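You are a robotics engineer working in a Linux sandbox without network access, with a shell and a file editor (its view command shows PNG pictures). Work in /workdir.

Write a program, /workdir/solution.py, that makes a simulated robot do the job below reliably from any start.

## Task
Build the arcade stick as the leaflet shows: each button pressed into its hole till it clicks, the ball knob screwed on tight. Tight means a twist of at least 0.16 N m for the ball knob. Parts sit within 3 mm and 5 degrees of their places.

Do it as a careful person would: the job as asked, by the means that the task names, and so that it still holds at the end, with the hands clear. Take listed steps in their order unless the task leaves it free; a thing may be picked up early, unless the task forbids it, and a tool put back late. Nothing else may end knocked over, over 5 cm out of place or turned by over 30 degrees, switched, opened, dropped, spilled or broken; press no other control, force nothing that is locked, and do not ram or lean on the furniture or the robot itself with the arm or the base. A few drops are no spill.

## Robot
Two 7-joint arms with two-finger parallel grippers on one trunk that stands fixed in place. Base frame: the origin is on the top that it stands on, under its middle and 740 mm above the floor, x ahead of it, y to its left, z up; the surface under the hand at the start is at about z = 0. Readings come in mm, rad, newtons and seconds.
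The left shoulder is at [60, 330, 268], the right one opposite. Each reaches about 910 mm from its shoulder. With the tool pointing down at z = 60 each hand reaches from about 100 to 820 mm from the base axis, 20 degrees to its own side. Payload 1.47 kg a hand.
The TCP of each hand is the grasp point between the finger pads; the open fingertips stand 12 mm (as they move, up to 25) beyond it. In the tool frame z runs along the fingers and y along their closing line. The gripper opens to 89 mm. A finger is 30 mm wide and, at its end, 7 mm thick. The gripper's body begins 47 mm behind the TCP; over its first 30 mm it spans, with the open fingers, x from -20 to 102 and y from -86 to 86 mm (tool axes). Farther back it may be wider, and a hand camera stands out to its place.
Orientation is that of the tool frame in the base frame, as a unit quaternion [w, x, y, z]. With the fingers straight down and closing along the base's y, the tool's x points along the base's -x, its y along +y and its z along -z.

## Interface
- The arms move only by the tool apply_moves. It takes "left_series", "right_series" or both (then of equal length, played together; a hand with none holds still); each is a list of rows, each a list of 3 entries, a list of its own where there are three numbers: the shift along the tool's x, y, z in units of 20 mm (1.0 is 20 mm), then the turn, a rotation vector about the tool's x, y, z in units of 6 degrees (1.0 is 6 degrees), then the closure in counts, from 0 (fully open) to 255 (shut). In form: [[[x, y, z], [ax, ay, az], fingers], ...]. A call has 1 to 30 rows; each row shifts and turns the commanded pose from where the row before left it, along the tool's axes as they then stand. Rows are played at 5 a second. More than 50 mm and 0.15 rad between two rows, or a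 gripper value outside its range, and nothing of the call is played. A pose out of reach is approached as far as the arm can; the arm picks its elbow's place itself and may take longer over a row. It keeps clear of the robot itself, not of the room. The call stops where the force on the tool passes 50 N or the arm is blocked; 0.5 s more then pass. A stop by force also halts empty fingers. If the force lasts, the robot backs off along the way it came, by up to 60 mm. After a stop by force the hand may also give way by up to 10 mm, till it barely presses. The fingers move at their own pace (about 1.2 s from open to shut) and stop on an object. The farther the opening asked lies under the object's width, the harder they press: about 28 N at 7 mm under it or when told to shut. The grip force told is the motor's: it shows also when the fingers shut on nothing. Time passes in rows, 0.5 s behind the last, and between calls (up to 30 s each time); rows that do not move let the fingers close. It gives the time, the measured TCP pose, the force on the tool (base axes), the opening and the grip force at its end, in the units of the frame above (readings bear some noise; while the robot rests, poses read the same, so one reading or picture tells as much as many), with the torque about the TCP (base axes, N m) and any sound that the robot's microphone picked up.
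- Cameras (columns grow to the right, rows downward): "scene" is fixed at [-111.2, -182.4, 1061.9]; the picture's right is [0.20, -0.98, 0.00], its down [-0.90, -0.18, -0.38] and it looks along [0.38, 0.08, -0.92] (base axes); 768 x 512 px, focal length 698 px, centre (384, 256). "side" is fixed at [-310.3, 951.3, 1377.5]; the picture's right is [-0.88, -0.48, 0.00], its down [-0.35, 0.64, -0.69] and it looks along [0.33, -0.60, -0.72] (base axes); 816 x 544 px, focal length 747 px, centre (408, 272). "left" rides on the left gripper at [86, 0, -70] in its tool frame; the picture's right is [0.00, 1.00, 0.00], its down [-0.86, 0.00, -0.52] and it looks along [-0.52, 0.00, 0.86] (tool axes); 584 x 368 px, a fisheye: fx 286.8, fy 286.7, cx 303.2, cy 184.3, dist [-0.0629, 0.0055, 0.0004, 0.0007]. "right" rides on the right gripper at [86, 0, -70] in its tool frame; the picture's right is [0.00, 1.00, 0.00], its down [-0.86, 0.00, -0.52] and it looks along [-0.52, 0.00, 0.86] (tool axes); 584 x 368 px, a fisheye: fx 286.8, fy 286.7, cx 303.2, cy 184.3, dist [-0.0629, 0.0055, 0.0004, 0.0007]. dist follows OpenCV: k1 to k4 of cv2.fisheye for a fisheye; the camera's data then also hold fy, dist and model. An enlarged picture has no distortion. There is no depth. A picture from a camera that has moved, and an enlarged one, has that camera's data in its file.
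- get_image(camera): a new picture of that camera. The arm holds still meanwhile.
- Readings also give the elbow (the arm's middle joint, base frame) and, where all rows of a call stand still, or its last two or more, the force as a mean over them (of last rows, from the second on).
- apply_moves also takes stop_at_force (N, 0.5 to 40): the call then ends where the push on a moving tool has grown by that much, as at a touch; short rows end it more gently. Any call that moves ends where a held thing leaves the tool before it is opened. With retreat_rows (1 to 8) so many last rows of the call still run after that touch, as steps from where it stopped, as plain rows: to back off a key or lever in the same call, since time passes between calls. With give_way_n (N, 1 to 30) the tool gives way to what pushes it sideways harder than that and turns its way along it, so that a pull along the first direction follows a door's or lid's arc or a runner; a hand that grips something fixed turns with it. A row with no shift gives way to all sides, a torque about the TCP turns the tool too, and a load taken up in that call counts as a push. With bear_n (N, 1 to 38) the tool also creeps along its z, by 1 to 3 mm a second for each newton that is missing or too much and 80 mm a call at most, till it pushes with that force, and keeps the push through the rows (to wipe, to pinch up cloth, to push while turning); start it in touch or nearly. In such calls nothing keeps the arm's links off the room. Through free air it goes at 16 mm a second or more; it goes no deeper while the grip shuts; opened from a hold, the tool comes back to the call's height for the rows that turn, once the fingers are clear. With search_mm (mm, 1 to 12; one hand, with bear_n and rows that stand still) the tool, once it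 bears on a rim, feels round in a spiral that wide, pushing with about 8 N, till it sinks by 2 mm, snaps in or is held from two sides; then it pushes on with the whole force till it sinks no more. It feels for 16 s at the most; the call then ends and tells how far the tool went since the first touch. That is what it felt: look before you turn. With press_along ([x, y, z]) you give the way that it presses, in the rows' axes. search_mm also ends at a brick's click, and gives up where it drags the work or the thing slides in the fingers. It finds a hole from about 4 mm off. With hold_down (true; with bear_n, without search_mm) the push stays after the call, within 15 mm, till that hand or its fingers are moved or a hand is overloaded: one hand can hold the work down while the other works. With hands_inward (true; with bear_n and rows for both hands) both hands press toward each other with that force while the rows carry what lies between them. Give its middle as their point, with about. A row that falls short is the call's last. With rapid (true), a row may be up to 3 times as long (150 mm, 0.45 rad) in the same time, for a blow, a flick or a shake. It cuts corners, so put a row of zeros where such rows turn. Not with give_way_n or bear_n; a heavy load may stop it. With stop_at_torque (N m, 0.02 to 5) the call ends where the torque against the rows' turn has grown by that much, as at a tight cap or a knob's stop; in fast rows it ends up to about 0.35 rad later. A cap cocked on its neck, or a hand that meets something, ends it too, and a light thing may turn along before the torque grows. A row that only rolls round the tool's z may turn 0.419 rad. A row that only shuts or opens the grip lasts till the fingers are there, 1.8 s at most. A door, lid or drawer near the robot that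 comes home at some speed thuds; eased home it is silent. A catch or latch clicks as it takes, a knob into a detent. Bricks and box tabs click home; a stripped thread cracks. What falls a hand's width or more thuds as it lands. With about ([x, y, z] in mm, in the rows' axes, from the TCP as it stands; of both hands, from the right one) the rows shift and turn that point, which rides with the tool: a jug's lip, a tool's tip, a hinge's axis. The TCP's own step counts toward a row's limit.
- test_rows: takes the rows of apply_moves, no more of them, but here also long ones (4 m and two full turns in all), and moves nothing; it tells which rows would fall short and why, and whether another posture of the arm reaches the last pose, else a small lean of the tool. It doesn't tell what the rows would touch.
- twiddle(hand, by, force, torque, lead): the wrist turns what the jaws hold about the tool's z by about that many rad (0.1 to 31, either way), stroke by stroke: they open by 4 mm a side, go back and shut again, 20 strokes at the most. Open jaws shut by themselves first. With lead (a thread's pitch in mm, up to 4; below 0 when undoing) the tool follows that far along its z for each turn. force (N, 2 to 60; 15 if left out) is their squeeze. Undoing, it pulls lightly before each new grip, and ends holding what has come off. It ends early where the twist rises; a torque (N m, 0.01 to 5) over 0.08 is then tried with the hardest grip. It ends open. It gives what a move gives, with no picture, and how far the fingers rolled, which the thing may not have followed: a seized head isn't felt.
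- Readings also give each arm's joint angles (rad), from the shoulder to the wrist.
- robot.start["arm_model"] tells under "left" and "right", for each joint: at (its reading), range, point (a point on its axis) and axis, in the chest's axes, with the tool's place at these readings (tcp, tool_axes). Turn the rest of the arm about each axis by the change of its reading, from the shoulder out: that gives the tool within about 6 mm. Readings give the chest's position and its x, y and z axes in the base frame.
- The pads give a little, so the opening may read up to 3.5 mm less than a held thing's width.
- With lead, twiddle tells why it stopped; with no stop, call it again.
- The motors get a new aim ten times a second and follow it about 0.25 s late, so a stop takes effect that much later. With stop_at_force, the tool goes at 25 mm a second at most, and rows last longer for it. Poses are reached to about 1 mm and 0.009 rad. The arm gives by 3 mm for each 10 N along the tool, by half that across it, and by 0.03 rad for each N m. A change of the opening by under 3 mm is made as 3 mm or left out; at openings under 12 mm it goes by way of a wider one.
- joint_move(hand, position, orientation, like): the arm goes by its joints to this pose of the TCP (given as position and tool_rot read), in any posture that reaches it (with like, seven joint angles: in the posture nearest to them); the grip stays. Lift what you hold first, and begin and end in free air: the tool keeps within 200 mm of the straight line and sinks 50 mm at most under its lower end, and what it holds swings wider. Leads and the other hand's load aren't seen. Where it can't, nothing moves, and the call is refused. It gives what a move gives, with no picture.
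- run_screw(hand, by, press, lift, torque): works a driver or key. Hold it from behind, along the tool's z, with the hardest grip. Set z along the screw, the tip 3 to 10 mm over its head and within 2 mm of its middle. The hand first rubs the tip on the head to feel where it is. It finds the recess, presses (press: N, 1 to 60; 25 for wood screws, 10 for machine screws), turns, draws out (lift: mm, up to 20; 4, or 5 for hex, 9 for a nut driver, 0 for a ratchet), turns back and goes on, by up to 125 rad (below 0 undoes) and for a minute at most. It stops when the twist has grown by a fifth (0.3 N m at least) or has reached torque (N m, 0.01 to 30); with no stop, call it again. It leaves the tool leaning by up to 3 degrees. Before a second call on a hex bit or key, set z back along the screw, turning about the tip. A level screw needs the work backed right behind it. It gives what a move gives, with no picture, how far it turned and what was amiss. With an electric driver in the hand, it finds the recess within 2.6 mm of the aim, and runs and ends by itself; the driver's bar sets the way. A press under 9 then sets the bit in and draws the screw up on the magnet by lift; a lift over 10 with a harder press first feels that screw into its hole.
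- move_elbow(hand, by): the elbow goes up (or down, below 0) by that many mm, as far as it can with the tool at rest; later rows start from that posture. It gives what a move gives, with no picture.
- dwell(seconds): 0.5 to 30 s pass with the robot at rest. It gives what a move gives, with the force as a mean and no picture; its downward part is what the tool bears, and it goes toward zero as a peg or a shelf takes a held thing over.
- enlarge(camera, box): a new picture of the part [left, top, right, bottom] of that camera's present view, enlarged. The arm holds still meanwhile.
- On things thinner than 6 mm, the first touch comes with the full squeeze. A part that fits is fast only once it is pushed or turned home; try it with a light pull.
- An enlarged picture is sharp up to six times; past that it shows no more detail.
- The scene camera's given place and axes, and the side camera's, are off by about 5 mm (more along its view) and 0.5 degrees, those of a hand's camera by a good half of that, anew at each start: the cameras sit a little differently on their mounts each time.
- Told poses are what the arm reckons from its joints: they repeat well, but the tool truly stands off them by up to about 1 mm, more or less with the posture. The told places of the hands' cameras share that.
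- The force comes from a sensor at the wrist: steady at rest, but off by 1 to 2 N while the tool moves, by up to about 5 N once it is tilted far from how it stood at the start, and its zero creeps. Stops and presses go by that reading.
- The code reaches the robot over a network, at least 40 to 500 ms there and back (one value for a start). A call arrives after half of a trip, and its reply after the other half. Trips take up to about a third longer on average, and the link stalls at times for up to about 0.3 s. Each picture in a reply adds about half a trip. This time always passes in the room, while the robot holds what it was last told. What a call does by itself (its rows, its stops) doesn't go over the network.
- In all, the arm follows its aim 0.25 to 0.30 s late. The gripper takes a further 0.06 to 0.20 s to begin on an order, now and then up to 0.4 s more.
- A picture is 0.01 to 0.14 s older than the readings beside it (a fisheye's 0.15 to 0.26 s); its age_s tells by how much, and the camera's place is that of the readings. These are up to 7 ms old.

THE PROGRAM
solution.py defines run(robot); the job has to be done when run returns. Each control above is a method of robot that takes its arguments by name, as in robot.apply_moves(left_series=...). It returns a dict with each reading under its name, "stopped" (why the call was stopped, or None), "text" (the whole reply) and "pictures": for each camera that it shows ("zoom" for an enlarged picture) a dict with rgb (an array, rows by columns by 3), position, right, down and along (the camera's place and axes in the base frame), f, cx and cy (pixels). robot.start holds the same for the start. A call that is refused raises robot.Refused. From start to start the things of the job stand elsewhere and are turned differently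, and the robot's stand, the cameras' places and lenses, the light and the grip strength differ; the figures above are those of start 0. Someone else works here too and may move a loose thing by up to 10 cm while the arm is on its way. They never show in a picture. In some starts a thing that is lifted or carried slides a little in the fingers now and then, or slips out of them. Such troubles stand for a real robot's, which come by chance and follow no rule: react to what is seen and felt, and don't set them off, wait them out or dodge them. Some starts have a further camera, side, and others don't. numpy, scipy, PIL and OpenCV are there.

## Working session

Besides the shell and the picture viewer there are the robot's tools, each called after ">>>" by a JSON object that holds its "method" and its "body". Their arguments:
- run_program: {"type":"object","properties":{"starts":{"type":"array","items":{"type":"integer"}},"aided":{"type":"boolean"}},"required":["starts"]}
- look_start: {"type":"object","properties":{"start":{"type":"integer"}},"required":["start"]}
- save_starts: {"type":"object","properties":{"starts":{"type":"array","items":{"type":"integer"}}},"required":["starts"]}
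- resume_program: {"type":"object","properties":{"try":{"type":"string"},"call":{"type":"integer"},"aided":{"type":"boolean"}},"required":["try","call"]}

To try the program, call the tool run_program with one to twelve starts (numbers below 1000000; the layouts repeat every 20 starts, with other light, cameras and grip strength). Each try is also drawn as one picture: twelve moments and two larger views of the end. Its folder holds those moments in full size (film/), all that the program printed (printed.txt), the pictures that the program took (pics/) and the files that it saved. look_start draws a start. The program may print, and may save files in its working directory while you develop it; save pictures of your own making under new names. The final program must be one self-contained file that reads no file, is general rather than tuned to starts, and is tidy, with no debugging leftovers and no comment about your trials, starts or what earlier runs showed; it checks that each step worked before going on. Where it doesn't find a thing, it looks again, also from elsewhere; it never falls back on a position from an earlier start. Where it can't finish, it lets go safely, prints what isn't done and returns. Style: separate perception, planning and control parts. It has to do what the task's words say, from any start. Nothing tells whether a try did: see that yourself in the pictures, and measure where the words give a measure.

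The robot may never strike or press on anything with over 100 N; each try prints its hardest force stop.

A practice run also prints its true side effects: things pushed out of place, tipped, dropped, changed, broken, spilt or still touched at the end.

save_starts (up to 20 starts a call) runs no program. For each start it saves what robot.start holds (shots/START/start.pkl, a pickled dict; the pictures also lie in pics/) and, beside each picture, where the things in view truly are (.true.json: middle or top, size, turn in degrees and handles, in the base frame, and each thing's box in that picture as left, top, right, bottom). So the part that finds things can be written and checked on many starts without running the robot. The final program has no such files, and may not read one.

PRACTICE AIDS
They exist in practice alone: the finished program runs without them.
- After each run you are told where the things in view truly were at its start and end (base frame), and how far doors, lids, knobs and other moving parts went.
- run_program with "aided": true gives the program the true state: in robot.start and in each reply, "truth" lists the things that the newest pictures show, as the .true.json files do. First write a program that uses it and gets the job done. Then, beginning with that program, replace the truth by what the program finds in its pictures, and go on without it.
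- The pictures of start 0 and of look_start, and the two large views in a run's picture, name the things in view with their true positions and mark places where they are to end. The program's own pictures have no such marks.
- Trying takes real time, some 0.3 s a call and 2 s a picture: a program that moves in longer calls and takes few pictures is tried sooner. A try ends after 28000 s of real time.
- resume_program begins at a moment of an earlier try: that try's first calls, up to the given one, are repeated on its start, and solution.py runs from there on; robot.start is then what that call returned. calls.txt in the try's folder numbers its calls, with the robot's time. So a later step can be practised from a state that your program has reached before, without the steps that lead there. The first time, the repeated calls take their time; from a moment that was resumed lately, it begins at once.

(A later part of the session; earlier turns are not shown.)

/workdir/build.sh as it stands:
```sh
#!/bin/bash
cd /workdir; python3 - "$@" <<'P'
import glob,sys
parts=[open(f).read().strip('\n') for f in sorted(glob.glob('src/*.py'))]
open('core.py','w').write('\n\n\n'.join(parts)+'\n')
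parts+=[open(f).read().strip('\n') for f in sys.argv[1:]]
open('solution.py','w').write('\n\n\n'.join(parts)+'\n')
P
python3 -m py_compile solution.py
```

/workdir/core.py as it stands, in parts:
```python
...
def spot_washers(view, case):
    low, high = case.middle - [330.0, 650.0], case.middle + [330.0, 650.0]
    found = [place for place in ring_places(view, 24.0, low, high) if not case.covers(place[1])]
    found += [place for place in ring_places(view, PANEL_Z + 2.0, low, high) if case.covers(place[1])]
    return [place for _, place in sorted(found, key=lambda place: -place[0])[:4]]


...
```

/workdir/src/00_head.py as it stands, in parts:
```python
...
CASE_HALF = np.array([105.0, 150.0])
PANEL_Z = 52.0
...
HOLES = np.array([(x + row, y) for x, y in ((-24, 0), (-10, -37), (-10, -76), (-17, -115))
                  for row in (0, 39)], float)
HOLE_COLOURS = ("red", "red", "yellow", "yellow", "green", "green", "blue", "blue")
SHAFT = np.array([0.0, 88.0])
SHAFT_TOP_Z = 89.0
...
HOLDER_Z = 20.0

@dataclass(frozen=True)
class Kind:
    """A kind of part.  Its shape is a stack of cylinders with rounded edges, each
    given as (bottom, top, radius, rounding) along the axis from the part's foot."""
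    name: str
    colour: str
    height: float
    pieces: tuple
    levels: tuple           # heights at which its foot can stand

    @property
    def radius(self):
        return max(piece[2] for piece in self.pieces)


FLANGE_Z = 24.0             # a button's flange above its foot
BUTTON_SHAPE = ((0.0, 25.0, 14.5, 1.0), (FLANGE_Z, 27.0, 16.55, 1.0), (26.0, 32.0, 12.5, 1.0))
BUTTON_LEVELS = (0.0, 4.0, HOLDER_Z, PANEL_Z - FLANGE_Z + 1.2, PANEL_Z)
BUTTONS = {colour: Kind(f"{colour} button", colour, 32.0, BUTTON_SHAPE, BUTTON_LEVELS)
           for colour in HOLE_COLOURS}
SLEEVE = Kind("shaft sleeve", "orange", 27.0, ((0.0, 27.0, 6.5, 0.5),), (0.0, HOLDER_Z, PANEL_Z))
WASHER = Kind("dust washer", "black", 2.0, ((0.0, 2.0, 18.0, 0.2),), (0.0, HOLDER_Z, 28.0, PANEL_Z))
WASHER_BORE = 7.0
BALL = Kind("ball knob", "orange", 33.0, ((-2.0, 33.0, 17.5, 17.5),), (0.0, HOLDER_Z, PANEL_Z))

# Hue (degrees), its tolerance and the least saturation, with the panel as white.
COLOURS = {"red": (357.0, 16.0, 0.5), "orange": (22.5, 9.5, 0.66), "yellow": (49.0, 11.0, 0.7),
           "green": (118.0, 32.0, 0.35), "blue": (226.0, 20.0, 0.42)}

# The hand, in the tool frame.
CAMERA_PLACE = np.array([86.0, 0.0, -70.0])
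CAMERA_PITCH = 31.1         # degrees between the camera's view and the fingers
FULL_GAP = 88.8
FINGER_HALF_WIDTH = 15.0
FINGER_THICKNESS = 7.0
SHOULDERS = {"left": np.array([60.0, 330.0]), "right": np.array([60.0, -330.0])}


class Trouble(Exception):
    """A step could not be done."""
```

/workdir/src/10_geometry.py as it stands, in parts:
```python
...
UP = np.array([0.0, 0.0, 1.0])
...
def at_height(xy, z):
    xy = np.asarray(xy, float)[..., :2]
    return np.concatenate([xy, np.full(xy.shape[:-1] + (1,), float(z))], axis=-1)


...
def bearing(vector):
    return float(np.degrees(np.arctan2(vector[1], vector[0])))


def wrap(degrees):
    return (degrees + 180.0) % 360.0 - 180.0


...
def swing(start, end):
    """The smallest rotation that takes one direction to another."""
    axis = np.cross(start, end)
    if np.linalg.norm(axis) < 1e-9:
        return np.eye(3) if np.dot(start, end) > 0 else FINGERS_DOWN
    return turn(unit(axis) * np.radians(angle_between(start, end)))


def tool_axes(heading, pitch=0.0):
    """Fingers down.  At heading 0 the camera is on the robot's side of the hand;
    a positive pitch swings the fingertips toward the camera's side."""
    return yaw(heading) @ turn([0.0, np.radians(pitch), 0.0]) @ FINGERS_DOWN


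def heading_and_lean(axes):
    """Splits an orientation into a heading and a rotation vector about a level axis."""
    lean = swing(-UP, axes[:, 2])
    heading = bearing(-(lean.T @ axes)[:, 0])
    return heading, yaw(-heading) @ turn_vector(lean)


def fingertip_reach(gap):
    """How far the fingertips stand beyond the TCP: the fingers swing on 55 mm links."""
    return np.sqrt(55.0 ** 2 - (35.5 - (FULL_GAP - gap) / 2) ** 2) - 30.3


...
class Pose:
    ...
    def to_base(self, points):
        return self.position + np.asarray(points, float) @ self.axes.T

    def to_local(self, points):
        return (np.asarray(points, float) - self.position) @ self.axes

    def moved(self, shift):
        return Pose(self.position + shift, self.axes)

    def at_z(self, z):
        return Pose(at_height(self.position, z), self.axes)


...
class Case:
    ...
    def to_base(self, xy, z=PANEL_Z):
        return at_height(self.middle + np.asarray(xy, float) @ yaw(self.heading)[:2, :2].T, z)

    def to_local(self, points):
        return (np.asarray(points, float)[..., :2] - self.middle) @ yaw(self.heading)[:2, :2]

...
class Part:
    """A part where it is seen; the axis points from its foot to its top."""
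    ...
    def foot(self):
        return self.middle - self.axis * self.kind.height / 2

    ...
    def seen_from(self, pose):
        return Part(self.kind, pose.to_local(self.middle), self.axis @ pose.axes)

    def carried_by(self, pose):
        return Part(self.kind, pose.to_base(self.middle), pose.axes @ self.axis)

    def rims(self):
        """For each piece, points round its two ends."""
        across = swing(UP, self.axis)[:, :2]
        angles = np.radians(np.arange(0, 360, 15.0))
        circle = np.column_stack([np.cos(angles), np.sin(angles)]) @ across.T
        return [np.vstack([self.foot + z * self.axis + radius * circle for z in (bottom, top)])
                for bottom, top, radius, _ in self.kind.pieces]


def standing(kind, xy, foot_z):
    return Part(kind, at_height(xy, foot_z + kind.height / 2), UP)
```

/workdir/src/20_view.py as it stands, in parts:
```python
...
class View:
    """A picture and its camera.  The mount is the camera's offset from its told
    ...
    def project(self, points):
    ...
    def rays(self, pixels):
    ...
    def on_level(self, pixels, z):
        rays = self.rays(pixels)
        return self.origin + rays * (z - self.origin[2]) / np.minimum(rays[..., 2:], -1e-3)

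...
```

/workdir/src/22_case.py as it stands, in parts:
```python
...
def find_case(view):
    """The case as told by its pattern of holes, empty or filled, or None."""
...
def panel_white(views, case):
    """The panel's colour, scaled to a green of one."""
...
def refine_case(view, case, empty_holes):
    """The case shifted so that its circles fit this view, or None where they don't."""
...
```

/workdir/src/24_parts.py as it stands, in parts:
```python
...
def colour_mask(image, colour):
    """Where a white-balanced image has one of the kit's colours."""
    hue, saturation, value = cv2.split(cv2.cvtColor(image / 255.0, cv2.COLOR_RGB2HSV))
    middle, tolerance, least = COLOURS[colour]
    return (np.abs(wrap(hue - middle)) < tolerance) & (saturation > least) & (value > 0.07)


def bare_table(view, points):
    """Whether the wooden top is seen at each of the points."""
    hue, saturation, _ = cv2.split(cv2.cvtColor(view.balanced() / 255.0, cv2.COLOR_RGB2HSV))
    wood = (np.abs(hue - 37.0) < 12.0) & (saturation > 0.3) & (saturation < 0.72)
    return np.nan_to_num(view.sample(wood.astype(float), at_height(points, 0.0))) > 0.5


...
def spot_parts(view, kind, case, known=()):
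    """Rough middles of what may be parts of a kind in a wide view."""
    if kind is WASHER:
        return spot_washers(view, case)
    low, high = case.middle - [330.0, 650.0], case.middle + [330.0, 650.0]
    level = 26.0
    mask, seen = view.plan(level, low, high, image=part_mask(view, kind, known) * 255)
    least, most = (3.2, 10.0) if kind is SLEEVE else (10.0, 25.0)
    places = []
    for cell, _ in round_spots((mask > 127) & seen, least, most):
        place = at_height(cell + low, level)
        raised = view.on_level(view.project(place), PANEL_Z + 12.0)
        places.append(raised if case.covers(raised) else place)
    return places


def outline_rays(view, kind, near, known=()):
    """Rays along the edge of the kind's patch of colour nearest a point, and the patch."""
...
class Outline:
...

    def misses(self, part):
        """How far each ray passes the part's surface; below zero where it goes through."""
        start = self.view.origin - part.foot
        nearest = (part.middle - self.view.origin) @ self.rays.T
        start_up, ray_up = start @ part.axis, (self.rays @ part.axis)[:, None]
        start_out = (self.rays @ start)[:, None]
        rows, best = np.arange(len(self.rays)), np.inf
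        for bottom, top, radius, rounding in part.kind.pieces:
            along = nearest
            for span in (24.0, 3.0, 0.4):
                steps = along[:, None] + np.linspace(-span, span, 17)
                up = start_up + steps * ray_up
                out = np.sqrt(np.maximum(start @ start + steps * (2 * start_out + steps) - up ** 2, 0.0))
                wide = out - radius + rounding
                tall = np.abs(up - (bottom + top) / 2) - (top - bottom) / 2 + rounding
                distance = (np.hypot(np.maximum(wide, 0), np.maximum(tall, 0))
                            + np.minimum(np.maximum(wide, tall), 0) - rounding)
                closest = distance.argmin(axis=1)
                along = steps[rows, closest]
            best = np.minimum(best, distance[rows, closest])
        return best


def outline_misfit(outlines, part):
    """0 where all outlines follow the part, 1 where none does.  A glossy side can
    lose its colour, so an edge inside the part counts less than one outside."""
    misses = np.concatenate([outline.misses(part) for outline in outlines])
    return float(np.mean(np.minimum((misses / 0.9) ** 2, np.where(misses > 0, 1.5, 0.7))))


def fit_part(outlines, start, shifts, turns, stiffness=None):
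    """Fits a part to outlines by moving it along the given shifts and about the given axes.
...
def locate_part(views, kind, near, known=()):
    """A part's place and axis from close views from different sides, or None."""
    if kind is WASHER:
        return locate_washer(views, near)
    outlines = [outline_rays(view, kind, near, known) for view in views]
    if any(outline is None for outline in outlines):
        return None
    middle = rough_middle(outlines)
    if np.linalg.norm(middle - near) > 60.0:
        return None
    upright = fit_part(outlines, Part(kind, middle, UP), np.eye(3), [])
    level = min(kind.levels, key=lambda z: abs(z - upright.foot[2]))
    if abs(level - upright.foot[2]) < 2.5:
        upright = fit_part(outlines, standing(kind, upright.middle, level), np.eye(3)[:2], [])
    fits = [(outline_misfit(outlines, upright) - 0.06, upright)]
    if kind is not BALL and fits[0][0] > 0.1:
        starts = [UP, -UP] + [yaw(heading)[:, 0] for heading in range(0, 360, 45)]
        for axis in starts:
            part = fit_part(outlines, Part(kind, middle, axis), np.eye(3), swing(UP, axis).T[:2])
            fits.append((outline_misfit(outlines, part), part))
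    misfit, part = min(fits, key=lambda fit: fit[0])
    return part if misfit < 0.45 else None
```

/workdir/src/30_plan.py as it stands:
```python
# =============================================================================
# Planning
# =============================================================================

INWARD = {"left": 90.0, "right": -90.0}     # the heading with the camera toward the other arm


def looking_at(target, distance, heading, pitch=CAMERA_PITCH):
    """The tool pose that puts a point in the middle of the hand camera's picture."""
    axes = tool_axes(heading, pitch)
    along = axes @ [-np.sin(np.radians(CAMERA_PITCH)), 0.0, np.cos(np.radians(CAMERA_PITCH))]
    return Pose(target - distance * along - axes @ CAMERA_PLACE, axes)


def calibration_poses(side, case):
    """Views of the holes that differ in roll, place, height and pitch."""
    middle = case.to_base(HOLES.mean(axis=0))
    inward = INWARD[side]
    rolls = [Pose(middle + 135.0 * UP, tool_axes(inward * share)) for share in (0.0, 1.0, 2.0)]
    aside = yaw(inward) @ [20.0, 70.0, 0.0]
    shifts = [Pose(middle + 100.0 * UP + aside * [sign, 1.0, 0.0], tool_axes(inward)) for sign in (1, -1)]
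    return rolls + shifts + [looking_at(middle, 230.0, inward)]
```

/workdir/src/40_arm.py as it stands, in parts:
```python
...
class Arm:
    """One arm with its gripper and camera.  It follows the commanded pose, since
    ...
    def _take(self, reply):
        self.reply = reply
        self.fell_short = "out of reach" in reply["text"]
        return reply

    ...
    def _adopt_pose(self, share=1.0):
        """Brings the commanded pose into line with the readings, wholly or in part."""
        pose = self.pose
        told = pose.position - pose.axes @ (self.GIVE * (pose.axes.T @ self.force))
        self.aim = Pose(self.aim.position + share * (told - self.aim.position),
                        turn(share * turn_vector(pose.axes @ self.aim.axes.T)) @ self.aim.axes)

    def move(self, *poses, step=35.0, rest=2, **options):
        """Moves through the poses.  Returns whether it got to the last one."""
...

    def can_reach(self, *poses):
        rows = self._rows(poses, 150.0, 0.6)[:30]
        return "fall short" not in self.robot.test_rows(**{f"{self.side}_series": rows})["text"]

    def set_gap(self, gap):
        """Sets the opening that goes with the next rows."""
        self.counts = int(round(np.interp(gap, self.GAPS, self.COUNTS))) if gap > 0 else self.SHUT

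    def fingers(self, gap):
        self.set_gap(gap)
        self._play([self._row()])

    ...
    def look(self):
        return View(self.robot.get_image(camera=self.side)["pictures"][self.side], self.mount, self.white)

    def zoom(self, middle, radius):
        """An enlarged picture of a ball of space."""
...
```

View /workdir/tmp/m1.png

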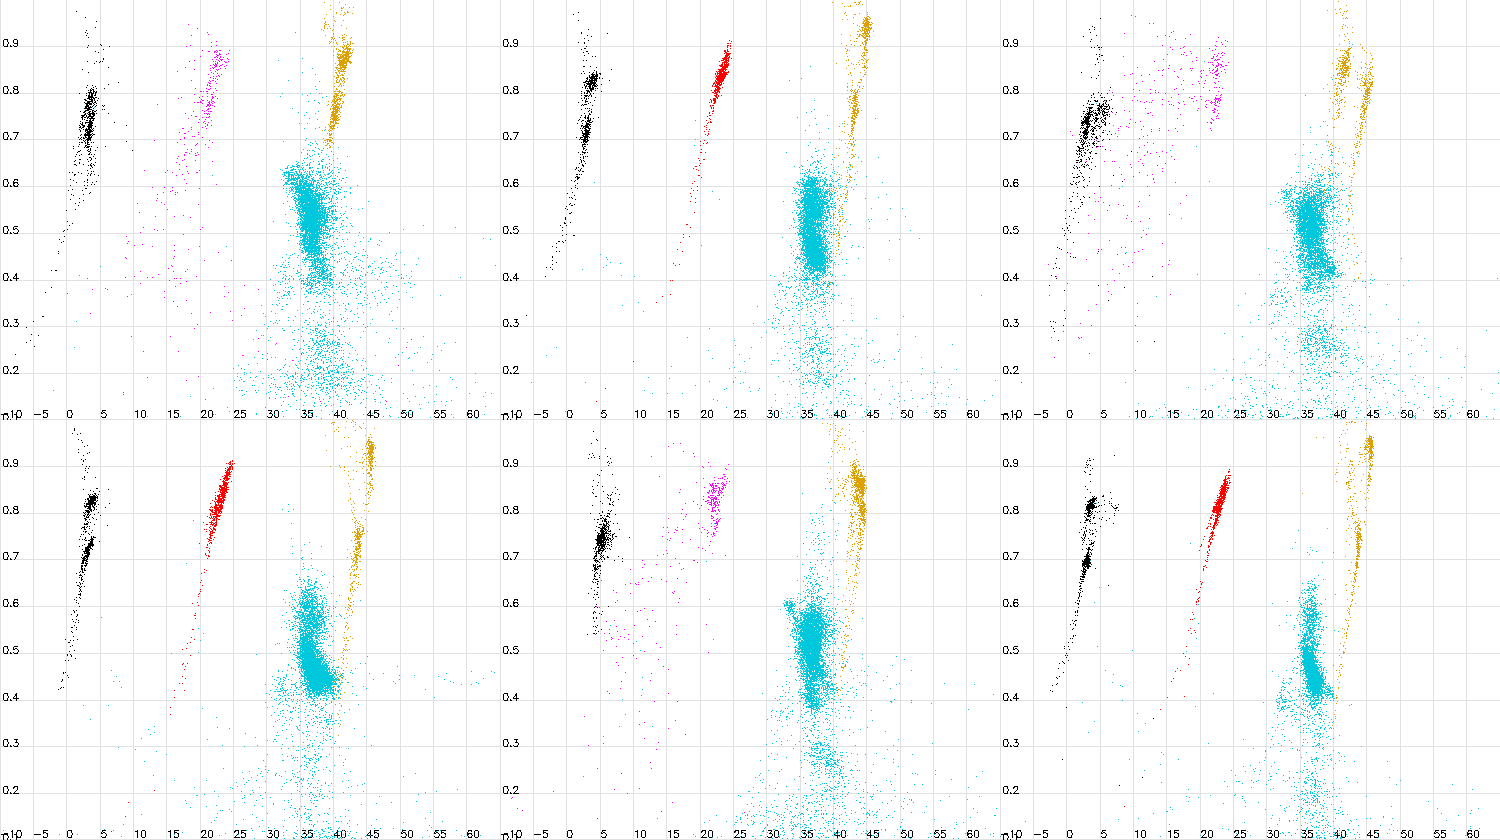

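```bash
cd /workdir && python3 - <<'P'
import re
s=open('src/00_head.py').read()
a=s.index('@dataclass(frozen=True)'); b=s.index('# The hand, in the tool frame.')
s=s[:a]+'''@dataclass(frozen=True)
class Kind:
    """A kind of part.  Its shape is a stack of cylinders with rounded edges, each
    given as (bottom, top, radius, rounding) along the axis from the part's foot."""
    name: str
    colour: str
    height: float
    pieces: tuple           # these always show their colour
    levels: tuple           # heights at which its foot can stand
    grip_z: float           # where the fingers press, above its foot
    overlap: float          # how far the fingertips go past that
    body: tuple = ()        # pieces that may be hidden, or may mirror what is round them

    @property
    def radius(self):
        return max(piece[2] for piece in self.pieces)


FLANGE_Z = 24.0             # a button's flange above its foot
SEATED_Z = PANEL_Z - FLANGE_Z
BUTTONS = {colour: Kind(f"{colour} button", colour, 32.0,
                        ((FLANGE_Z, 27.0, 16.55, 1.0), (26.0, 32.0, 12.5, 1.0)),
                        (0.0, 4.0, HOLDER_Z, SEATED_Z + 1.2, PANEL_Z), 25.5, 8.0,
                        body=((0.0, 25.0, 14.5, 1.0),))
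           for colour in HOLE_COLOURS}
SLEEVE = Kind("shaft sleeve", "orange", 27.0, ((0.0, 27.0, 6.5, 0.5),),
              (0.0, HOLDER_Z, PANEL_Z), 20.0, 8.0)
WASHER = Kind("dust washer", "black", 2.0, ((0.0, 2.0, 18.0, 0.2),),
              (0.0, HOLDER_Z, 28.0, PANEL_Z), 1.0, 5.0)
WASHER_BORE = 7.0
BALL = Kind("ball knob", "orange", 33.0, ((-2.0, 33.0, 17.5, 17.5),),
            (0.0, HOLDER_Z, PANEL_Z), 15.5, 11.5)
BALL_SEAT_Z = 80.0
THREAD_PITCH = 1.0
TIGHT = 0.3                 # N m; the task asks for 0.16 at least

# Hues (degrees) and the least saturation at each, with the panel as white.
COLOURS = {"red": ((-20, 11), (0.45, 0.55)), "orange": ((13, 30), (0.45, 0.72)),
           "yellow": ((35, 44, 60), (0.82, 0.52, 0.52)), "green": ((86, 150), (0.35, 0.35)),
           "blue": ((-154, -114), (0.42, 0.42))}

'''+s[b:]
open('src/00_head.py','w').write(s)

s=open('src/10_geometry.py').read()
s=s.replace("for bottom, top, radius, _ in self.kind.pieces]","for bottom, top, radius, _ in self.kind.pieces + self.kind.body]")
open('src/10_geometry.py','w').write(s)

s=open('src/24_parts.py').read()
s=s.replace('''    middle, tolerance, least = COLOURS[colour]
    return (np.abs(wrap(hue - middle)) < tolerance) & (saturation > least) & (value > 0.07)''','''    least = np.interp(wrap(hue), *COLOURS[colour], left=np.inf, right=np.inf)
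    return (saturation > least) & (value > 0.07)''')
s=s.replace("(3.2, 10.0) if kind is SLEEVE else (10.0, 25.0)","(3.2, 10.0) if kind is SLEEVE else (10.5, 25.0) if kind is BALL else (8.0, 25.0)")
a=s.index('    def misses(self, part):'); b=s.index('def outline_misfit')
s=s[:a]+'''    def passing(self, part, pieces):
        """How far each ray passes the surface of some pieces; below zero where it goes through."""
        start = self.view.origin - part.foot
        nearest = (part.middle - self.view.origin) @ self.rays.T
        start_up, ray_up = start @ part.axis, (self.rays @ part.axis)[:, None]
        start_out = (self.rays @ start)[:, None]
        rows, best = np.arange(len(self.rays)), np.inf
        for bottom, top, radius, rounding in pieces:
            along = nearest
            for span in (24.0, 3.0, 0.4):
                steps = along[:, None] + np.linspace(-span, span, 17)
                up = start_up + steps * ray_up
                out = np.sqrt(np.maximum(start @ start + steps * (2 * start_out + steps) - up ** 2, 0.0))
                wide = out - radius + rounding
                tall = np.abs(up - (bottom + top) / 2) - (top - bottom) / 2 + rounding
                distance = (np.hypot(np.maximum(wide, 0), np.maximum(tall, 0))
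                            + np.minimum(np.maximum(wide, tall), 0) - rounding)
                closest = distance.argmin(axis=1)
                along = steps[rows, closest]
            best = np.minimum(best, distance[rows, closest])
        return best

    def misses(self, part):
        """How far each ray lies off the part's outline.  The colour may end anywhere on its body."""
        coloured = self.passing(part, part.kind.pieces)
        return np.minimum(coloured, np.maximum(self.passing(part, part.kind.body), 0.0))


'''+s[b:]
open('src/24_parts.py','w').write(s)
P
./build.sh && python3 tmp/t1.py
```

```text
left [1.04 1.   0.85] None {'red b': [[215, 127]], 'yello': [[241, 248]], 'green': [[215, 190]], 'blue ': [[273, 127]], 'shaft': [[340, 196]], 'dust ': [[340, 130], [53, 355], [530, 357], [191, 214]], 'ball ': []} 1.8
     shaft [-0.4 -0.1 -1.4] 2 0.02 0.5s | dust  [-0.2 -0.8  2.7] 0  0.5s | green [ 0.5 -0.2  1.1] 4 0.02 1.5s | red b [-1.4  0.3 17.7] 168 0.14 1.4s | yello [-1.5 -3.6  9.7] 136 0.12 1.5s | blue  [ 2.1 -0.2 15.4] 158 0.11 1.4s | case [0.1 0.1 0. ]
right [1.04 1.   0.85] [-0.5  0.1] {'red b': [[273, -309]], 'yello': [[218, -312]], 'green': [[226, -420]], 'blue ': [[284, -463]], 'shaft': [[594, -585], [453, -432]], 'dust ': [[602, -434], [73, -535], [517, -547], [-40, -632]], 'ball ': [[338, -339]]} 1.7
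     yello [ 1.2  2.5 10.6] 149 0.07 1.6s | blue  [ 1.1 17.  54.7] 66 0.04 1.5s | red b [ 3.2  1.8 14.2] 157 0.04 1.5s | green [-1.   0.1 19.6] 171 0.11 1.5s | ball  [ 0.6 -0.1 -0.5] 0 0.13 0.1s | case [-0.3  0.2  0. ]
left [1.06 1.   0.91] [-0.3 -0.2] {'red b': [[214, 327]], 'yello': [[274, 390]], 'green': [[220, 389]], 'blue ': [[273, 328]], 'shaft': [[340, 396]], 'dust ': [[339, 330], [509, 561], [495, 550], [611, 642]], 'ball ': []} 1.8
     shaft [-0.2 -1.3  0.5] 0 0.19 0.5s | dust  [-0.6 -0.4  1.7] 0  0.5s | green [ 3.5 -1.4 16.2] 80 0.21 1.3s | red b [-0.3 -1.9 18.3] 172 0.06 1.4s | yello [-1.3  0.5 16.6] 165 0.15 1.5s | blue  [ 2.7 -0.8 15.6] 155 0.07 1.4s | case [-0.2 -0.2  0. ]
right [1.09 1.   0.88] None {'red b': [[282, -101]], 'yello': [[226, -103]], 'green': [[289, -249]], 'blue ': [[230, -270]], 'shaft': [[518, -211]], 'dust ': [[-47, -421], [513, -338], [68, -330], [53, -340]], 'ball ': [[346, -132]]} 1.7
     yello [1.  4.8 9.1] 125 0.10 1.4s | blue  [ 0.1 -2.3 -3.1] 0 0.04 1.3s | red b [ 0.6 -0.3  0. ] 0 0.01 1.4s | green [-0.2  7.2 13.1] 130 0.02 1.4s | ball  [-0.2 -0.5 -0.5] 0 0.12 0.1s | case [-0.2  0.2  0. ]
left [1.04 1.   0.87] [0.3 0.5] {'red b': [[214, 279]], 'yello': [[273, 399]], 'green': [[218, 338]], 'blue ': [[274, 341]], 'shaft': [[339, 347]], 'dust ': [[340, 282], [507, 520], [491, 507], [32, 519]], 'ball ': []} 1.7
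     shaft [-0.1  0.1  0.5] 0 0.03 0.5s | dust  [-0.2  0.8  1.9] 0  0.5s | green [0.1 0.6 0. ] 0 0.06 1.5s | red b [-0.1  0.7  0. ] 0 0.06 0.1s | yello [ 1.9 -2.2 10.1] 139 0.13 1.5s | blue  [ 1.3 -1.  14.6] 159 0.02 1.5s | case [0.  0.3 0. ]
right [1.06 1.   0.87] None {'red b': [[272, -158]], 'yello': [[217, -161]], 'green': [[272, -221]], 'blue ': [[245, -308]], 'shaft': [[610, -404], [459, -262]], 'dust ': [[610, -250], [-47, -467], [506, -387], [67, -376]], 'ball ': [[338, -188]]} 1.7
     yello [-2.   3.2 10.1] 146 0.07 1.6s | blue  [-4.4  1.2 17. ] 129 0.21 1.4s | red b [ 1.5  2.9 13.3] 153 0.09 1.4s | green [-1.   0.5  0. ] 0 0.03 0.1s | ball  [-1.   0.8 -0.5] 0 0.16 0.1s | case [-0.1 -0.2  0. ]
```

```bash
cd /workdir && python3 - <<'P'
s=open('src/24_parts.py').read()
a=s.index('    upright = fit_part(outlines, Part(kind, middle, UP), np.eye(3), [])')
s=s[:a]+'''    seen_at = outlines[0].view.project(middle)
    fits = [fit_part(outlines, standing(kind, outlines[0].view.on_level(seen_at, level + kind.grip_z), level),
                     np.eye(3)[:2], []) for level in kind.levels]
    part = min(fits, key=lambda fit: outline_misfit(outlines, fit))
    return part if outline_misfit(outlines, part) < 0.45 else None


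def locate_held(view, expected, tool, known=(), sunk=True):
    """A part between the fingers, from one view.  It can only have slid along the pads."""
    x, y, z = tool.axes.T
    shifts, turns, stiffness = ([x, y, z], [y], [0.1, 2.0, 0.5, 1.0]) if sunk else ([x, y], [], [0.05, 0.5])
    if expected.kind is WASHER:
        part, share = fit_washer([view], expected, shifts, turns, stiffness, use_bore=False)
        return part, 1 - share
    outline = outline_rays(view, expected.kind, expected.middle, known)
    if outline is None:
        return None, 1.0
    part = fit_part([outline], expected, shifts, turns, stiffness)
    return part, outline_misfit([outline], part)
'''
open('src/24_parts.py','w').write(s)

s=open('src/40_arm.py').read()
s=s.replace('''    def can_reach(self, *poses):''','''    def shift(self, by, **options):
        return self.move(self.aim.moved(by), **options)

    def travel(self, goal):
        """Goes to a pose above the height of the work."""
        height = max(TRAVEL_Z, min(self.aim.position[2], goal.position[2]))
        path = [self.aim.at_z(height)] if self.aim.position[2] < height else []
        path += [goal.at_z(height)] if goal.position[2] < height else []
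        return self.move(*path, goal)

    def line_up(self, point, goal):
        """Corrects the arm's play till a point of the tool frame stands over a goal."""
        for _ in range(4):
            error = goal - self.pose.to_base(point)
            if np.linalg.norm(error[:2]) < 0.25 or not self.shift(error):
                break

    def lower(self, by, touch=4.0, step=5.0):
        """Goes down till it meets something.  Returns whether the way was free."""
        return self.shift(-by * UP, step=step, stop_at_force=touch)

    def twist(self, by, torque):
        """Screws on what the fingers hold.  Returns whether the twist rose to the torque."""
        reply = self._take(self.robot.twiddle(hand=self.side, by=by, force=20.0, torque=torque,
                                              lead=THREAD_PITCH))
        self._adopt_pose()
        self.set_gap(self.gap)
        return "torque asked" in (reply["stopped"] or "")

    def can_reach(self, *poses):''')
open('src/40_arm.py','w').write(s)

s=open('src/30_plan.py').read()
s=s.replace('''toward the other arm
''','''toward the other arm
OUTWARD = {"left": 1.0, "right": -1.0}      # the sign of y on each arm's side
TRAVEL_Z = 145.0
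HOVER_Z = 130.0
''')
s+='''


def parking_pose(side):
    return Pose(np.array([320.0, 440.0 * OUTWARD[side], 260.0]), tool_axes(INWARD[side]))


def case_lookouts(side):
    return [looking_at(np.array([x, y * OUTWARD[side], 0.0]), 420.0, INWARD[side])
            for x, y in ((290.0, 30.0), (290.0, 200.0), (400.0, 100.0))]


def part_lookouts(side, case):
    """Wide views of one side, the likeliest first."""
    places = ((0.0, 290.0, 320.0), (0.0, 90.0, 340.0), (0.0, 450.0, 340.0), (-60.0, 180.0, 400.0))
    return [looking_at(case.to_base([x, y * OUTWARD[side]], 0.0), distance, INWARD[side])
            for x, y, distance in places]


def finger_corners(pose, gap, thickness=FINGER_THICKNESS):
    """Points round the ends of both fingers."""
    return pose.to_base([(x, side * (gap / 2 + y), fingertip_reach(gap)) for side in (-1, 1)
                         for x in np.linspace(-FINGER_HALF_WIDTH, FINGER_HALF_WIDTH, 7)
                         for y in (0.0, thickness)])


def opening_for(kind):
    return max(2 * kind.radius + 14.0, 32.0)


def grasp_pose(part, axes, floor):
    """The tool pose that holds a part as deeply as the floor under the fingers allows."""
    kind, width = part.kind, 2 * part.kind.radius
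    pressed = part.foot + kind.grip_z * part.axis
    pose = Pose(pressed - axes[:, 2] * (fingertip_reach(width) - kind.overlap), axes)
    return pose.moved(UP * max(0.0, floor + 1.5 - finger_corners(pose, width)[:, 2].min()))


def finger_room(pose, gap, others, case):
    """The least distance of the open fingers from other parts and from the case's sides."""
    corners = finger_corners(pose, gap, 10.0)
    room = [np.linalg.norm(corners[:, :2] - other.middle[:2], axis=1).min() - other.kind.radius
            for other in others if other.middle[2] + other.kind.height / 2 > corners[:, 2].min() - 4.0]
    if corners[:, 2].min() < PANEL_Z:
        room.append((np.abs(case.to_local(finger_corners(pose, gap, 15.0))) - CASE_HALF).max(axis=1).min())
    return min(room, default=np.inf)


def grasp_options(side, part, others, case, floor_under):
    """Poses that grip an upright part, the best first."""
    options = []
    for change, pitch in itertools.product(range(-90, 91, 15), (0.0, -6.0, -14.0, -25.0)):
        heading = INWARD[side] + change
        if not 35.0 < (heading - bearing(part.middle[:2] - SHOULDERS[side])) % 360.0 < 325.0:
            continue
        pose = grasp_pose(part, tool_axes(heading, pitch), 0.0)
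        pose = grasp_pose(part, pose.axes, floor_under(finger_corners(pose, opening_for(part.kind))))
        room = finger_room(pose, opening_for(part.kind), others, case)
        beyond = case.to_local(pose.to_base([102.0, 0.0, -47.0]))[0] - CASE_HALF[0] - 15.0
        cost = abs(change) / 30.0 + abs(pitch) + 3.0 * max(0.0, 5.0 - room) + 0.3 * max(0.0, beyond)
        if room > -3.0:
            options.append((cost, pose))
    return [pose for _, pose in sorted(options, key=lambda option: option[0])]


def carrying_pose(held, foot, heading):
    """The tool pose that stands a held part, given in the tool frame, upright with its foot at a point."""
    axes = tool_axes(heading)
    axes = swing(axes @ held.axis, UP) @ axes
    return Pose(foot - axes @ held.foot, axes)
'''
open('src/30_plan.py','w').write(s)
P
cat > src/50_job.py <<'P'
# =============================================================================
# The job
# =============================================================================

def note(*words):
    pass


class Job:
    def __init__(self, robot):
        self.robot = robot
        self.arms = {side: Arm(robot, side) for side in SHOULDERS}
        self.arm = None
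        self.case = None
        self.seated = []

    def use(self, side):
        for other in self.arms.values():
            if other.side != side and (self.arm is None or self.arm is other):
                other.travel(parking_pose(other.side))
        self.arm = self.arms[side]
        return self.arm

    def survey(self):
        for side in self.arms:
            arm = self.use(side)
            for pose in case_lookouts(side):
                arm.travel(pose)
                self.case = find_case(arm.look())
                if self.case:
                    return
        raise Trouble("the case was not found")

    def calibrate(self, side):
        arm = self.use(side)
        views = []
        for pose in calibration_poses(side, self.case):
            arm.travel(pose)
            views.append(arm.zoom(self.case.to_base(HOLES.mean(axis=0)), 80.0))
        arm.mount, self.case, error = calibrate([view.picture for view in views], self.case)
        arm.white = panel_white([View(view.picture, arm.mount) for view in views], self.case)
        note("calib", side, arm.mount.tolist(), arm.white.tolist(), self.case, error)

    def known(self):
        return [standing(kind, self.case.to_base(place), z) for kind, place, z in self.seated]

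    def find(self, kind, side):
        arm = self.use(side)
        arm.fingers(FULL_GAP)
        for pose in part_lookouts(side, self.case):
            arm.travel(pose)
            view = arm.look()
            spots = {other: spot_parts(view, other, self.case, self.known()) for other in (*BUTTONS.values(), SLEEVE, BALL)}
            if kind is WASHER:
                spots[WASHER] = spot_washers(view, self.case)
            for near in spots[kind]:
                if not -190 < self.case.to_local(near)[0] < 125:
                    continue
                arm.travel(looking_at(near, 230.0, INWARD[side]))
                above = arm.zoom(near, 42.0)
                arm.travel(Pose(at_height(near, HOVER_Z), tool_axes(INWARD[side])))
                oblique = arm.zoom(near, 45.0)
                part = locate_part([above, oblique], kind, near, self.known())
                note("located", kind.name, near, part and part.foot)
                if part:
                    others = [Part(k, place, UP) for k, places in spots.items() for place in places
                              if np.linalg.norm(place[:2] - part.middle[:2]) > 15.0]
                    return part, others + self.known(), above
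        raise Trouble(f"no {kind.name} was found")

    def pick(self, part, others, above):
        arm = self.arm

        def floor_under(points):
            if part.foot[2] > 40:
                return PANEL_Z
            return 0.0 if part.foot[2] < 2.0 and bare_table(above, points).all() else HOLDER_Z

        options = grasp_options(arm.side, part, others, self.case, floor_under)
        pose = next((pose for pose in options[:40] if arm.can_reach(pose.at_z(HOVER_Z), pose, pose.moved(-4 * UP))), None)
        if pose is None:
            raise Trouble("no grasp")
        note("grasp", pose.position, heading_and_lean(pose.axes))
        arm.set_gap(opening_for(part.kind))
        arm.move(pose.at_z(HOVER_Z), pose.moved(35.0 * UP))
        tip = np.array([0, 0, 20.0])
        arm.line_up(tip, pose.moved(35.0 * UP).to_base(tip))
        if not arm.lower(arm.pose.position[2] - pose.position[2]):
            raise Trouble("touched")
        arm.fingers(0)
        note("gripped", arm.gap, arm.pose.position - pose.position)
        if abs(arm.gap - 2 * part.kind.radius) > 3.0:
            raise Trouble("missed")
        seen, misfit = locate_held(arm.zoom(part.middle, 32.0), part, arm.pose, self.known(), False)
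        held = part.seen_from(arm.pose)
        note("held", held.foot, seen and seen.seen_from(arm.pose).foot, misfit)
        held.middle[1] = 0.0
        return held

    def carry(self, held, place):
        arm = self.arm
        arm.shift(30.0 * UP, step=12.0, rest=0)
        target = self.case.to_base(place, 97.0)
        arm.travel(carrying_pose(held, target, INWARD[arm.side]))
        note("carried", arm.gap, arm.reply["stopped"])
        if abs(arm.gap - 2 * held.kind.radius) > 3.0:
            raise Trouble("lost")
        expected = held.carried_by(arm.pose)
        seen, misfit = locate_held(arm.zoom(expected.middle, 32.0), expected, arm.pose, self.known())
        note("inhand", held.foot, seen and seen.seen_from(arm.pose).foot, seen and seen.tilt, misfit)
        empty = [index for index in range(len(HOLES)) if index >= len(self.seated)]
        case = refine_case(arm.zoom(self.case.to_base(place), 48.0), self.case, empty)
        note("refined", case and case.to_base(place) - self.case.to_base(place))
        if case is None:
            raise Trouble("case")
        self.case = case

    def set_on(self, held, place, above_z, down_z):
        arm = self.arm
        target = self.case.to_base(place, above_z)
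        arm.shift(target - arm.pose.to_base(held.foot), step=15.0)
        arm.line_up(held.foot, target)
        free = arm.lower(arm.pose.to_base(held.foot)[2] - down_z, touch=3.0, step=3.0)
        note("lowered", free, arm.pose.to_base(held.foot) - self.case.to_base(place, down_z), arm.force, arm.reply["stopped"])
        return free

    def lowest_foot(self, held, floor):
        pose = self.arm.pose
        return floor + pose.to_base(held.foot)[2] - finger_corners(pose, self.arm.gap)[:, 2].min()

    def fit_button(self, index, side):
        kind, place = BUTTONS[HOLE_COLOURS[index]], HOLES[index]
        held = self.pick(*self.find(kind, side))
        self.carry(held, place)
        arm = self.arm
        if not self.set_on(held, place, PANEL_Z + 5.0, self.lowest_foot(held, SEATED_Z + kind.height + 1.5)):
            raise Trouble("rim")
        arm.fingers(42.0)
        cap = self.case.to_base(place, SEATED_Z + kind.height)
        arm.move(Pose(cap + (fingertip_reach(0) + 24.0) * UP, tool_axes(INWARD[side])))
        arm.fingers(0)
        arm.shift(-18.0 * UP)
        arm.lower(10.0, touch=3.0, step=1.5)
        touched = arm.pose.position[2] - fingertip_reach(0) - cap[2]
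        heard = []
        for depth in (8.0, 3.0, 3.0):
            arm.shift(-depth * UP, step=1.5)
            heard.append(arm.reply.get("heard"))
            if heard[-1]:
                break
        note("pressed", touched, heard, arm.force, arm.pose.position[2] - fingertip_reach(0) - cap[2])
        arm.shift(40.0 * UP)
        self.seated.append((kind, place, SEATED_Z))

    def fit_sleeve(self):
        held = self.pick(*self.find(SLEEVE, "left"))
        self.carry(held, SHAFT)
        if not self.set_on(held, SHAFT, SHAFT_TOP_Z + 3.0, PANEL_Z + 1.5):
            raise Trouble("rim")
        self.arm.fingers(30.0)
        self.seated.append((SLEEVE, SHAFT, PANEL_Z))

    def fit_washer(self):
        held = self.pick(*self.find(WASHER, "left"))
        self.carry(held, SHAFT)
        if not self.set_on(held, SHAFT, SHAFT_TOP_Z + 3.0, self.lowest_foot(held, PANEL_Z + 1.5)):
            raise Trouble("rim")
        self.arm.fingers(50.0)

    def fit_ball(self):
        held = self.pick(*self.find(BALL, "right"))
        self.carry(held, SHAFT)
        self.set_on(held, SHAFT, SHAFT_TOP_Z + 3.0, 84.0)
        for _ in range(4):
            tight = self.arm.twist(20.0, TIGHT)
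            note("twist", tight, self.arm.pose.to_base(held.foot), self.arm.reply["stopped"])
            if tight:
                break
        tight = self.arm.twist(1.0, TIGHT)
        note("twist", tight, self.arm.pose.to_base(held.foot), self.arm.reply["stopped"])

    def build(self):
        self.survey()
        self.calibrate("right")
        self.calibrate("left")
        for index, side in enumerate(("left", "right", "right", "left") * 2):
            self.fit_button(index, side)
        self.fit_sleeve()
        self.fit_washer()
        self.fit_ball()
        self.arm.travel(parking_pose(self.arm.side))


def run(robot):
    try:
        Job(robot).build()
    except Trouble as trouble:
        print("Not done:", trouble)
P
cat > tmp/dev.py <<'P'
import pickle as _pk
_LOG=open('log.txt','w'); _S={'n':0,'t':0,'truth':{},'pics':[],'job':None}
def _fmt(x):
    if isinstance(x,np.ndarray): return str(np.round(x,2).tolist()).replace(' ','')
    if isinstance(x,(float,np.floating)): return str(round(float(x),2))
    if isinstance(x,Case): return f'Case({_fmt(x.middle)},{x.heading:.2f})'
    if isinstance(x,Part): return f'{x.kind.name}@{_fmt(x.foot)}ax{_fmt(x.axis)}'
    if isinstance(x,(tuple,list)): return '('+','.join(_fmt(y) for y in x)+')'
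    return str(x)
def note(*a): print(f"#{_S['n']} {_S['t']:.0f}s",*[_fmt(x) for x in a],file=_LOG,flush=True)
log=note
class _Spy:
    def __init__(s,r): s._r=r; s.start=r.start; s.Refused=r.Refused
    def __getattr__(s,k):
        f=getattr(s._r,k)
        def call(**kw):
            r=f(**kw); _S['n']+=1; _S['t']=r.get('time',_S['t'])
            if r.get('stopped') and not ('stop_at_force' in kw and 'push' in r['stopped']) : note('  STOP',k,r['stopped'][:200])
            if r.get('heard') and r.get('heard')!='snap': note('  HEARD',r['heard'])
            if 'out of reach' in r['text'] and k!='test_rows': note('  SHORT',[l[:200] for l in r['text'].split('\n') if 'reach' in l])
            if k in('get_image','enlarge'):
                _S['pics'].append(dict(n=_S['n'],side=kw['camera'],truth=r.get('truth'),pic={a:b for a,b in list(r['pictures'].values())[0].items() if a!='rgb'}))
            return r
        return call
_run=run
def run(robot):
    try: _run(_Spy(robot))
    except Exception:
        import traceback; note(traceback.format_exc()); print('CRASH')
    _pk.dump(_S['pics'],open('pics.pkl','wb'))
P
./build.sh tmp/dev.py && echo ok
```

```text
ok
```

>>> {"method": "run_program", "body": {"starts": [0,1,2,3], "aided": true}}

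```text
start 0: the program ran to its end; ended at 152 s after 90 calls; force stops 0; side effects: stick red1 is still touched; picture: runs/010_start0/film.png
truly, at the start (base frame, mm): shaft sleeve middle [337.0, 196.0, 33.0], turned -90.0 degrees; dust washer middle [337.0, 132.0, 29.0], turned -90.0 degrees; green arcade button middle [215.0, 191.0, 20.0], turned -90.0 degrees; red arcade button middle [215.0, 129.0, 20.0], turned -90.0 degrees; yellow arcade button middle [238.0, 247.0, 16.0], turned -34.0 degrees; blue arcade button middle [273.0, 129.0, 20.0], turned -90.0 degrees; yellow arcade button middle [215.0, -309.0, 20.0], turned -90.0 degrees; blue arcade button middle [284.0, -464.0, 16.0], turned 23.0 degrees; red arcade button middle [273.0, -309.0, 20.0], turned -90.0 degrees; green arcade button middle [226.0, -421.0, 16.0], turned 84.0 degrees; ball knob middle [337.0, -340.0, 37.0], turned -90.0 degrees; arcade stick leaflet middle [517.0, -357.0, 133.0], turned -91.0 degrees; teal t-shirt middle [530.0, 34.0, 46.0], its own corners (two of the hem, then the upper outer ends) [[629.0, -9.0, 2.0], [597.0, 10.0, 2.0], [627.0, 73.0, 31.0], [626.0, 60.0, 4.0]], the middle of its top edge [472.0, 55.0, 79.0], 13% lying open; sleeve holder middle [277.0, 160.0, 16.0], turned -90.0 degrees; ball holder middle [277.0, -340.0, 14.0], turned -90.0 degrees; arcade stick case middle [282.0, -90.0, 45.0], turned -90.0 degrees
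truly, at the end (base frame, mm): shaft sleeve middle [337.0, 196.0, 33.0], turned -90.0 degrees; dust washer middle [337.0, 132.0, 29.0], turned -90.0 degrees; green arcade button middle [215.0, 191.0, 20.0], turned -90.0 degrees; red arcade button middle [258.0, -90.0, 44.0], turned -90.0 degrees; yellow arcade button middle [238.0, 247.0, 16.0], turned -34.0 degrees; blue arcade button middle [273.0, 129.0, 20.0], turned -90.0 degrees; yellow arcade button middle [215.0, -309.0, 20.0], turned -90.0 degrees; blue arcade button middle [284.0, -464.0, 16.0], turned 23.0 degrees; red arcade button middle [298.0, -89.0, 63.0], turned -90.0 degrees; green arcade button middle [226.0, -421.0, 16.0], turned 84.0 degrees; ball knob middle [337.0, -340.0, 37.0], turned -90.0 degrees; arcade stick case middle [282.0, -90.0, 45.0], turned -90.0 degrees; green lead middle [344.0, 420.0, 3.0]; sleeve holder middle [277.0, 160.0, 16.0], turned -90.0 degrees; teal t-shirt middle [530.0, 34.0, 46.0], its own corners (two of the hem, then the upper outer ends) [[629.0, -9.0, 2.0], [597.0, 10.0, 2.0], [627.0, 73.0, 31.0], [626.0, 60.0, 4.0]], the middle of its top edge [472.0, 55.0, 79.0], 13% lying open; ball holder middle [277.0, -340.0, 14.0], turned -90.0 degrees
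Not done: rim

start 1: the program ran to its end; ended at 295 s after 222 calls; force stops 0; side effects: none; picture: runs/010_start1/film.png
truly, at the start (base frame, mm): shaft sleeve middle [337.0, 346.0, 33.0], turned -90.0 degrees; dust washer middle [337.0, 282.0, 29.0], turned -90.0 degrees; green arcade button middle [215.0, 341.0, 20.0], turned -90.0 degrees; red arcade button middle [215.0, 279.0, 20.0], turned -90.0 degrees; yellow arcade button middle [281.0, 401.0, 16.0], turned 130.0 degrees; blue arcade button middle [273.0, 279.0, 20.0], turned -90.0 degrees; yellow arcade button middle [213.0, -147.0, 20.0], turned -94.0 degrees; blue arcade button middle [208.0, -209.0, 20.0], turned -94.0 degrees; red arcade button middle [309.0, -296.0, 16.0], turned -23.0 degrees; green arcade button middle [238.0, -302.0, 16.0], turned 27.0 degrees; ball knob middle [332.0, -187.0, 37.0], turned -94.0 degrees; arcade stick leaflet middle [577.0, -193.0, 133.0], turned -84.0 degrees; ball holder middle [272.0, -183.0, 14.0], turned -94.0 degrees; arcade stick case middle [282.0, 60.0, 45.0], turned -90.0 degrees; teal t-shirt middle [530.0, 184.0, 46.0], its own corners (two of the hem, then the upper outer ends) [[629.0, 141.0, 2.0], [597.0, 160.0, 2.0], [627.0, 223.0, 31.0], [626.0, 210.0, 4.0]], the middle of its top edge [472.0, 205.0, 79.0], 13% lying open; sleeve holder middle [277.0, 310.0, 16.0], turned -90.0 degrees
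truly, at the end (base frame, mm): shaft sleeve middle [337.0, 346.0, 33.0], turned -90.0 degrees; dust washer middle [337.0, 282.0, 29.0], turned -90.0 degrees; green arcade button middle [272.0, -16.0, 44.0], turned -118.0 degrees; red arcade button middle [258.0, 60.0, 44.0], turned -91.0 degrees; yellow arcade button middle [311.0, 23.0, 44.0], turned 129.0 degrees; blue arcade button middle [273.0, 279.0, 20.0], turned -90.0 degrees; yellow arcade button middle [272.0, 23.0, 44.0], turned -96.0 degrees; blue arcade button middle [208.0, -210.0, 20.0], turned -94.0 degrees; red arcade button middle [297.0, 60.0, 44.0], turned -26.0 degrees; green arcade button middle [254.0, -378.0, 16.0], turned 27.0 degrees; ball knob middle [332.0, -187.0, 37.0], turned -94.0 degrees; ball holder middle [272.0, -183.0, 14.0], turned -94.0 degrees; blue jack plug middle [217.0, -523.0, 7.0], turned 94.0 degrees; blue jack plug middle [217.0, -567.0, 7.0], turned -94.0 degrees; blue lead middle [344.0, -545.0, 3.0]; sleeve holder middle [277.0, 310.0, 16.0], turned -90.0 degrees
Not done: touched

start 2: the program ran to its end; ended at 153 s after 90 calls; force stops 0; side effects: stick red1 is still touched; picture: runs/010_start2/film.png
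truly, at the start (base frame, mm): shaft sleeve middle [338.0, 281.0, 33.0], turned -90.0 degrees; dust washer middle [338.0, 217.0, 29.0], turned -90.0 degrees; green arcade button middle [216.0, 276.0, 20.0], turned -90.0 degrees; red arcade button middle [216.0, 214.0, 20.0], turned -90.0 degrees; yellow arcade button middle [267.0, 354.0, 16.0], turned 114.0 degrees; blue arcade button middle [275.0, 276.0, 20.0], turned 142.0 degrees; yellow arcade button middle [215.0, -209.0, 20.0], turned -90.0 degrees; blue arcade button middle [215.0, -271.0, 20.0], turned -90.0 degrees; red arcade button middle [273.0, -209.0, 20.0], turned -90.0 degrees; green arcade button middle [254.0, -360.0, 16.0], turned -58.0 degrees; ball knob middle [337.0, -240.0, 37.0], turned -90.0 degrees; arcade stick leaflet middle [527.0, -292.0, 133.0], turned -97.0 degrees; arcade stick case middle [282.0, 10.0, 45.0], turned -90.0 degrees; ball holder middle [277.0, -240.0, 14.0], turned -90.0 degrees; teal t-shirt middle [530.0, 134.0, 46.0], its own corners (two of the hem, then the upper outer ends) [[629.0, 91.0, 2.0], [597.0, 110.0, 2.0], [627.0, 173.0, 31.0], [626.0, 160.0, 4.0]], the middle of its top edge [472.0, 155.0, 79.0], 13% lying open; sleeve holder middle [278.0, 245.0, 16.0], turned -90.0 degrees
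truly, at the end (base frame, mm): shaft sleeve middle [338.0, 281.0, 33.0], turned -90.0 degrees; dust washer middle [338.0, 217.0, 29.0], turned -90.0 degrees; green arcade button middle [216.0, 276.0, 20.0], turned -90.0 degrees; red arcade button middle [258.0, 10.0, 44.0], turned -90.0 degrees; yellow arcade button middle [267.0, 354.0, 16.0], turned 114.0 degrees; blue arcade button middle [275.0, 276.0, 20.0], turned 142.0 degrees; yellow arcade button middle [215.0, -209.0, 20.0], turned -90.0 degrees; blue arcade button middle [215.0, -271.0, 20.0], turned -90.0 degrees; red arcade button middle [297.0, 10.0, 63.0], turned -90.0 degrees; green arcade button middle [254.0, -360.0, 16.0], turned -58.0 degrees; ball knob middle [337.0, -240.0, 37.0], turned -90.0 degrees; arcade stick case middle [282.0, 10.0, 45.0], turned -90.0 degrees; sleeve holder middle [278.0, 245.0, 16.0], turned -90.0 degrees; ball holder middle [277.0, -240.0, 14.0], turned -90.0 degrees; teal t-shirt middle [530.0, 134.0, 46.0], its own corners (two of the hem, then the upper outer ends) [[629.0, 91.0, 2.0], [597.0, 110.0, 2.0], [627.0, 173.0, 31.0], [626.0, 160.0, 4.0]], the middle of its top edge [472.0, 155.0, 79.0], 13% lying open; green lead middle [344.0, 520.0, 3.0]
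Not done: rim

start 3: the program ran to its end; ended at 422 s after 285 calls; force stops 0; side effects: stick blue1 is still touched; picture: runs/010_start3/film.png
truly, at the start (base frame, mm): shaft sleeve middle [337.0, 343.0, 33.0], turned -85.0 degrees; dust washer middle [342.0, 279.0, 29.0], turned -85.0 degrees; green arcade button middle [216.0, 327.0, 20.0], turned -85.0 degrees; red arcade button middle [221.0, 265.0, 20.0], turned -85.0 degrees; yellow arcade button middle [273.0, 332.0, 20.0], turned -85.0 degrees; blue arcade button middle [259.0, 403.0, 16.0], turned -112.0 degrees; yellow arcade button middle [222.0, -155.0, 20.0], turned -88.0 degrees; blue arcade button middle [297.0, -324.0, 16.0], turned 80.0 degrees; red arcade button middle [279.0, -153.0, 20.0], turned -88.0 degrees; green arcade button middle [282.0, -215.0, 20.0], turned -88.0 degrees; ball knob middle [345.0, -181.0, 37.0], turned -88.0 degrees; arcade stick leaflet middle [533.0, -150.0, 133.0], turned -97.0 degrees; sleeve holder middle [280.0, 302.0, 16.0], turned -85.0 degrees; teal t-shirt middle [530.0, 184.0, 46.0], its own corners (two of the hem, then the upper outer ends) [[629.0, 141.0, 2.0], [597.0, 160.0, 2.0], [627.0, 223.0, 31.0], [626.0, 210.0, 4.0]], the middle of its top edge [472.0, 205.0, 79.0], 13% lying open; arcade stick case middle [282.0, 60.0, 45.0], turned -90.0 degrees; ball holder middle [285.0, -183.0, 14.0], turned -88.0 degrees
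truly, at the end (base frame, mm): shaft sleeve middle [337.0, 343.0, 33.0], turned -85.0 degrees; dust washer middle [342.0, 279.0, 29.0], turned -85.0 degrees; green arcade button middle [272.0, -16.0, 44.0], turned -117.0 degrees; red arcade button middle [258.0, 60.0, 44.0], turned -81.0 degrees; yellow arcade button middle [311.0, 23.0, 44.0], turned -82.0 degrees; blue arcade button middle [305.0, -54.0, 63.0], turned -112.0 degrees; yellow arcade button middle [272.0, 23.0, 44.0], turned -86.0 degrees; blue arcade button middle [265.0, -55.0, 44.0], turned 82.0 degrees; red arcade button middle [297.0, 60.0, 44.0], turned -86.0 degrees; green arcade button middle [311.0, -16.0, 44.0], turned -86.0 degrees; ball knob middle [345.0, -181.0, 37.0], turned -88.0 degrees; arcade stick case middle [282.0, 60.0, 45.0], turned -90.0 degrees; ball holder middle [285.0, -183.0, 14.0], turned -88.0 degrees; arcade stick leaflet middle [533.0, -150.0, 133.0], turned -97.0 degrees; blue lead middle [344.0, -545.0, 3.0]; blue jack plug middle [217.0, -523.0, 7.0], turned 94.0 degrees
Not done: rim
```

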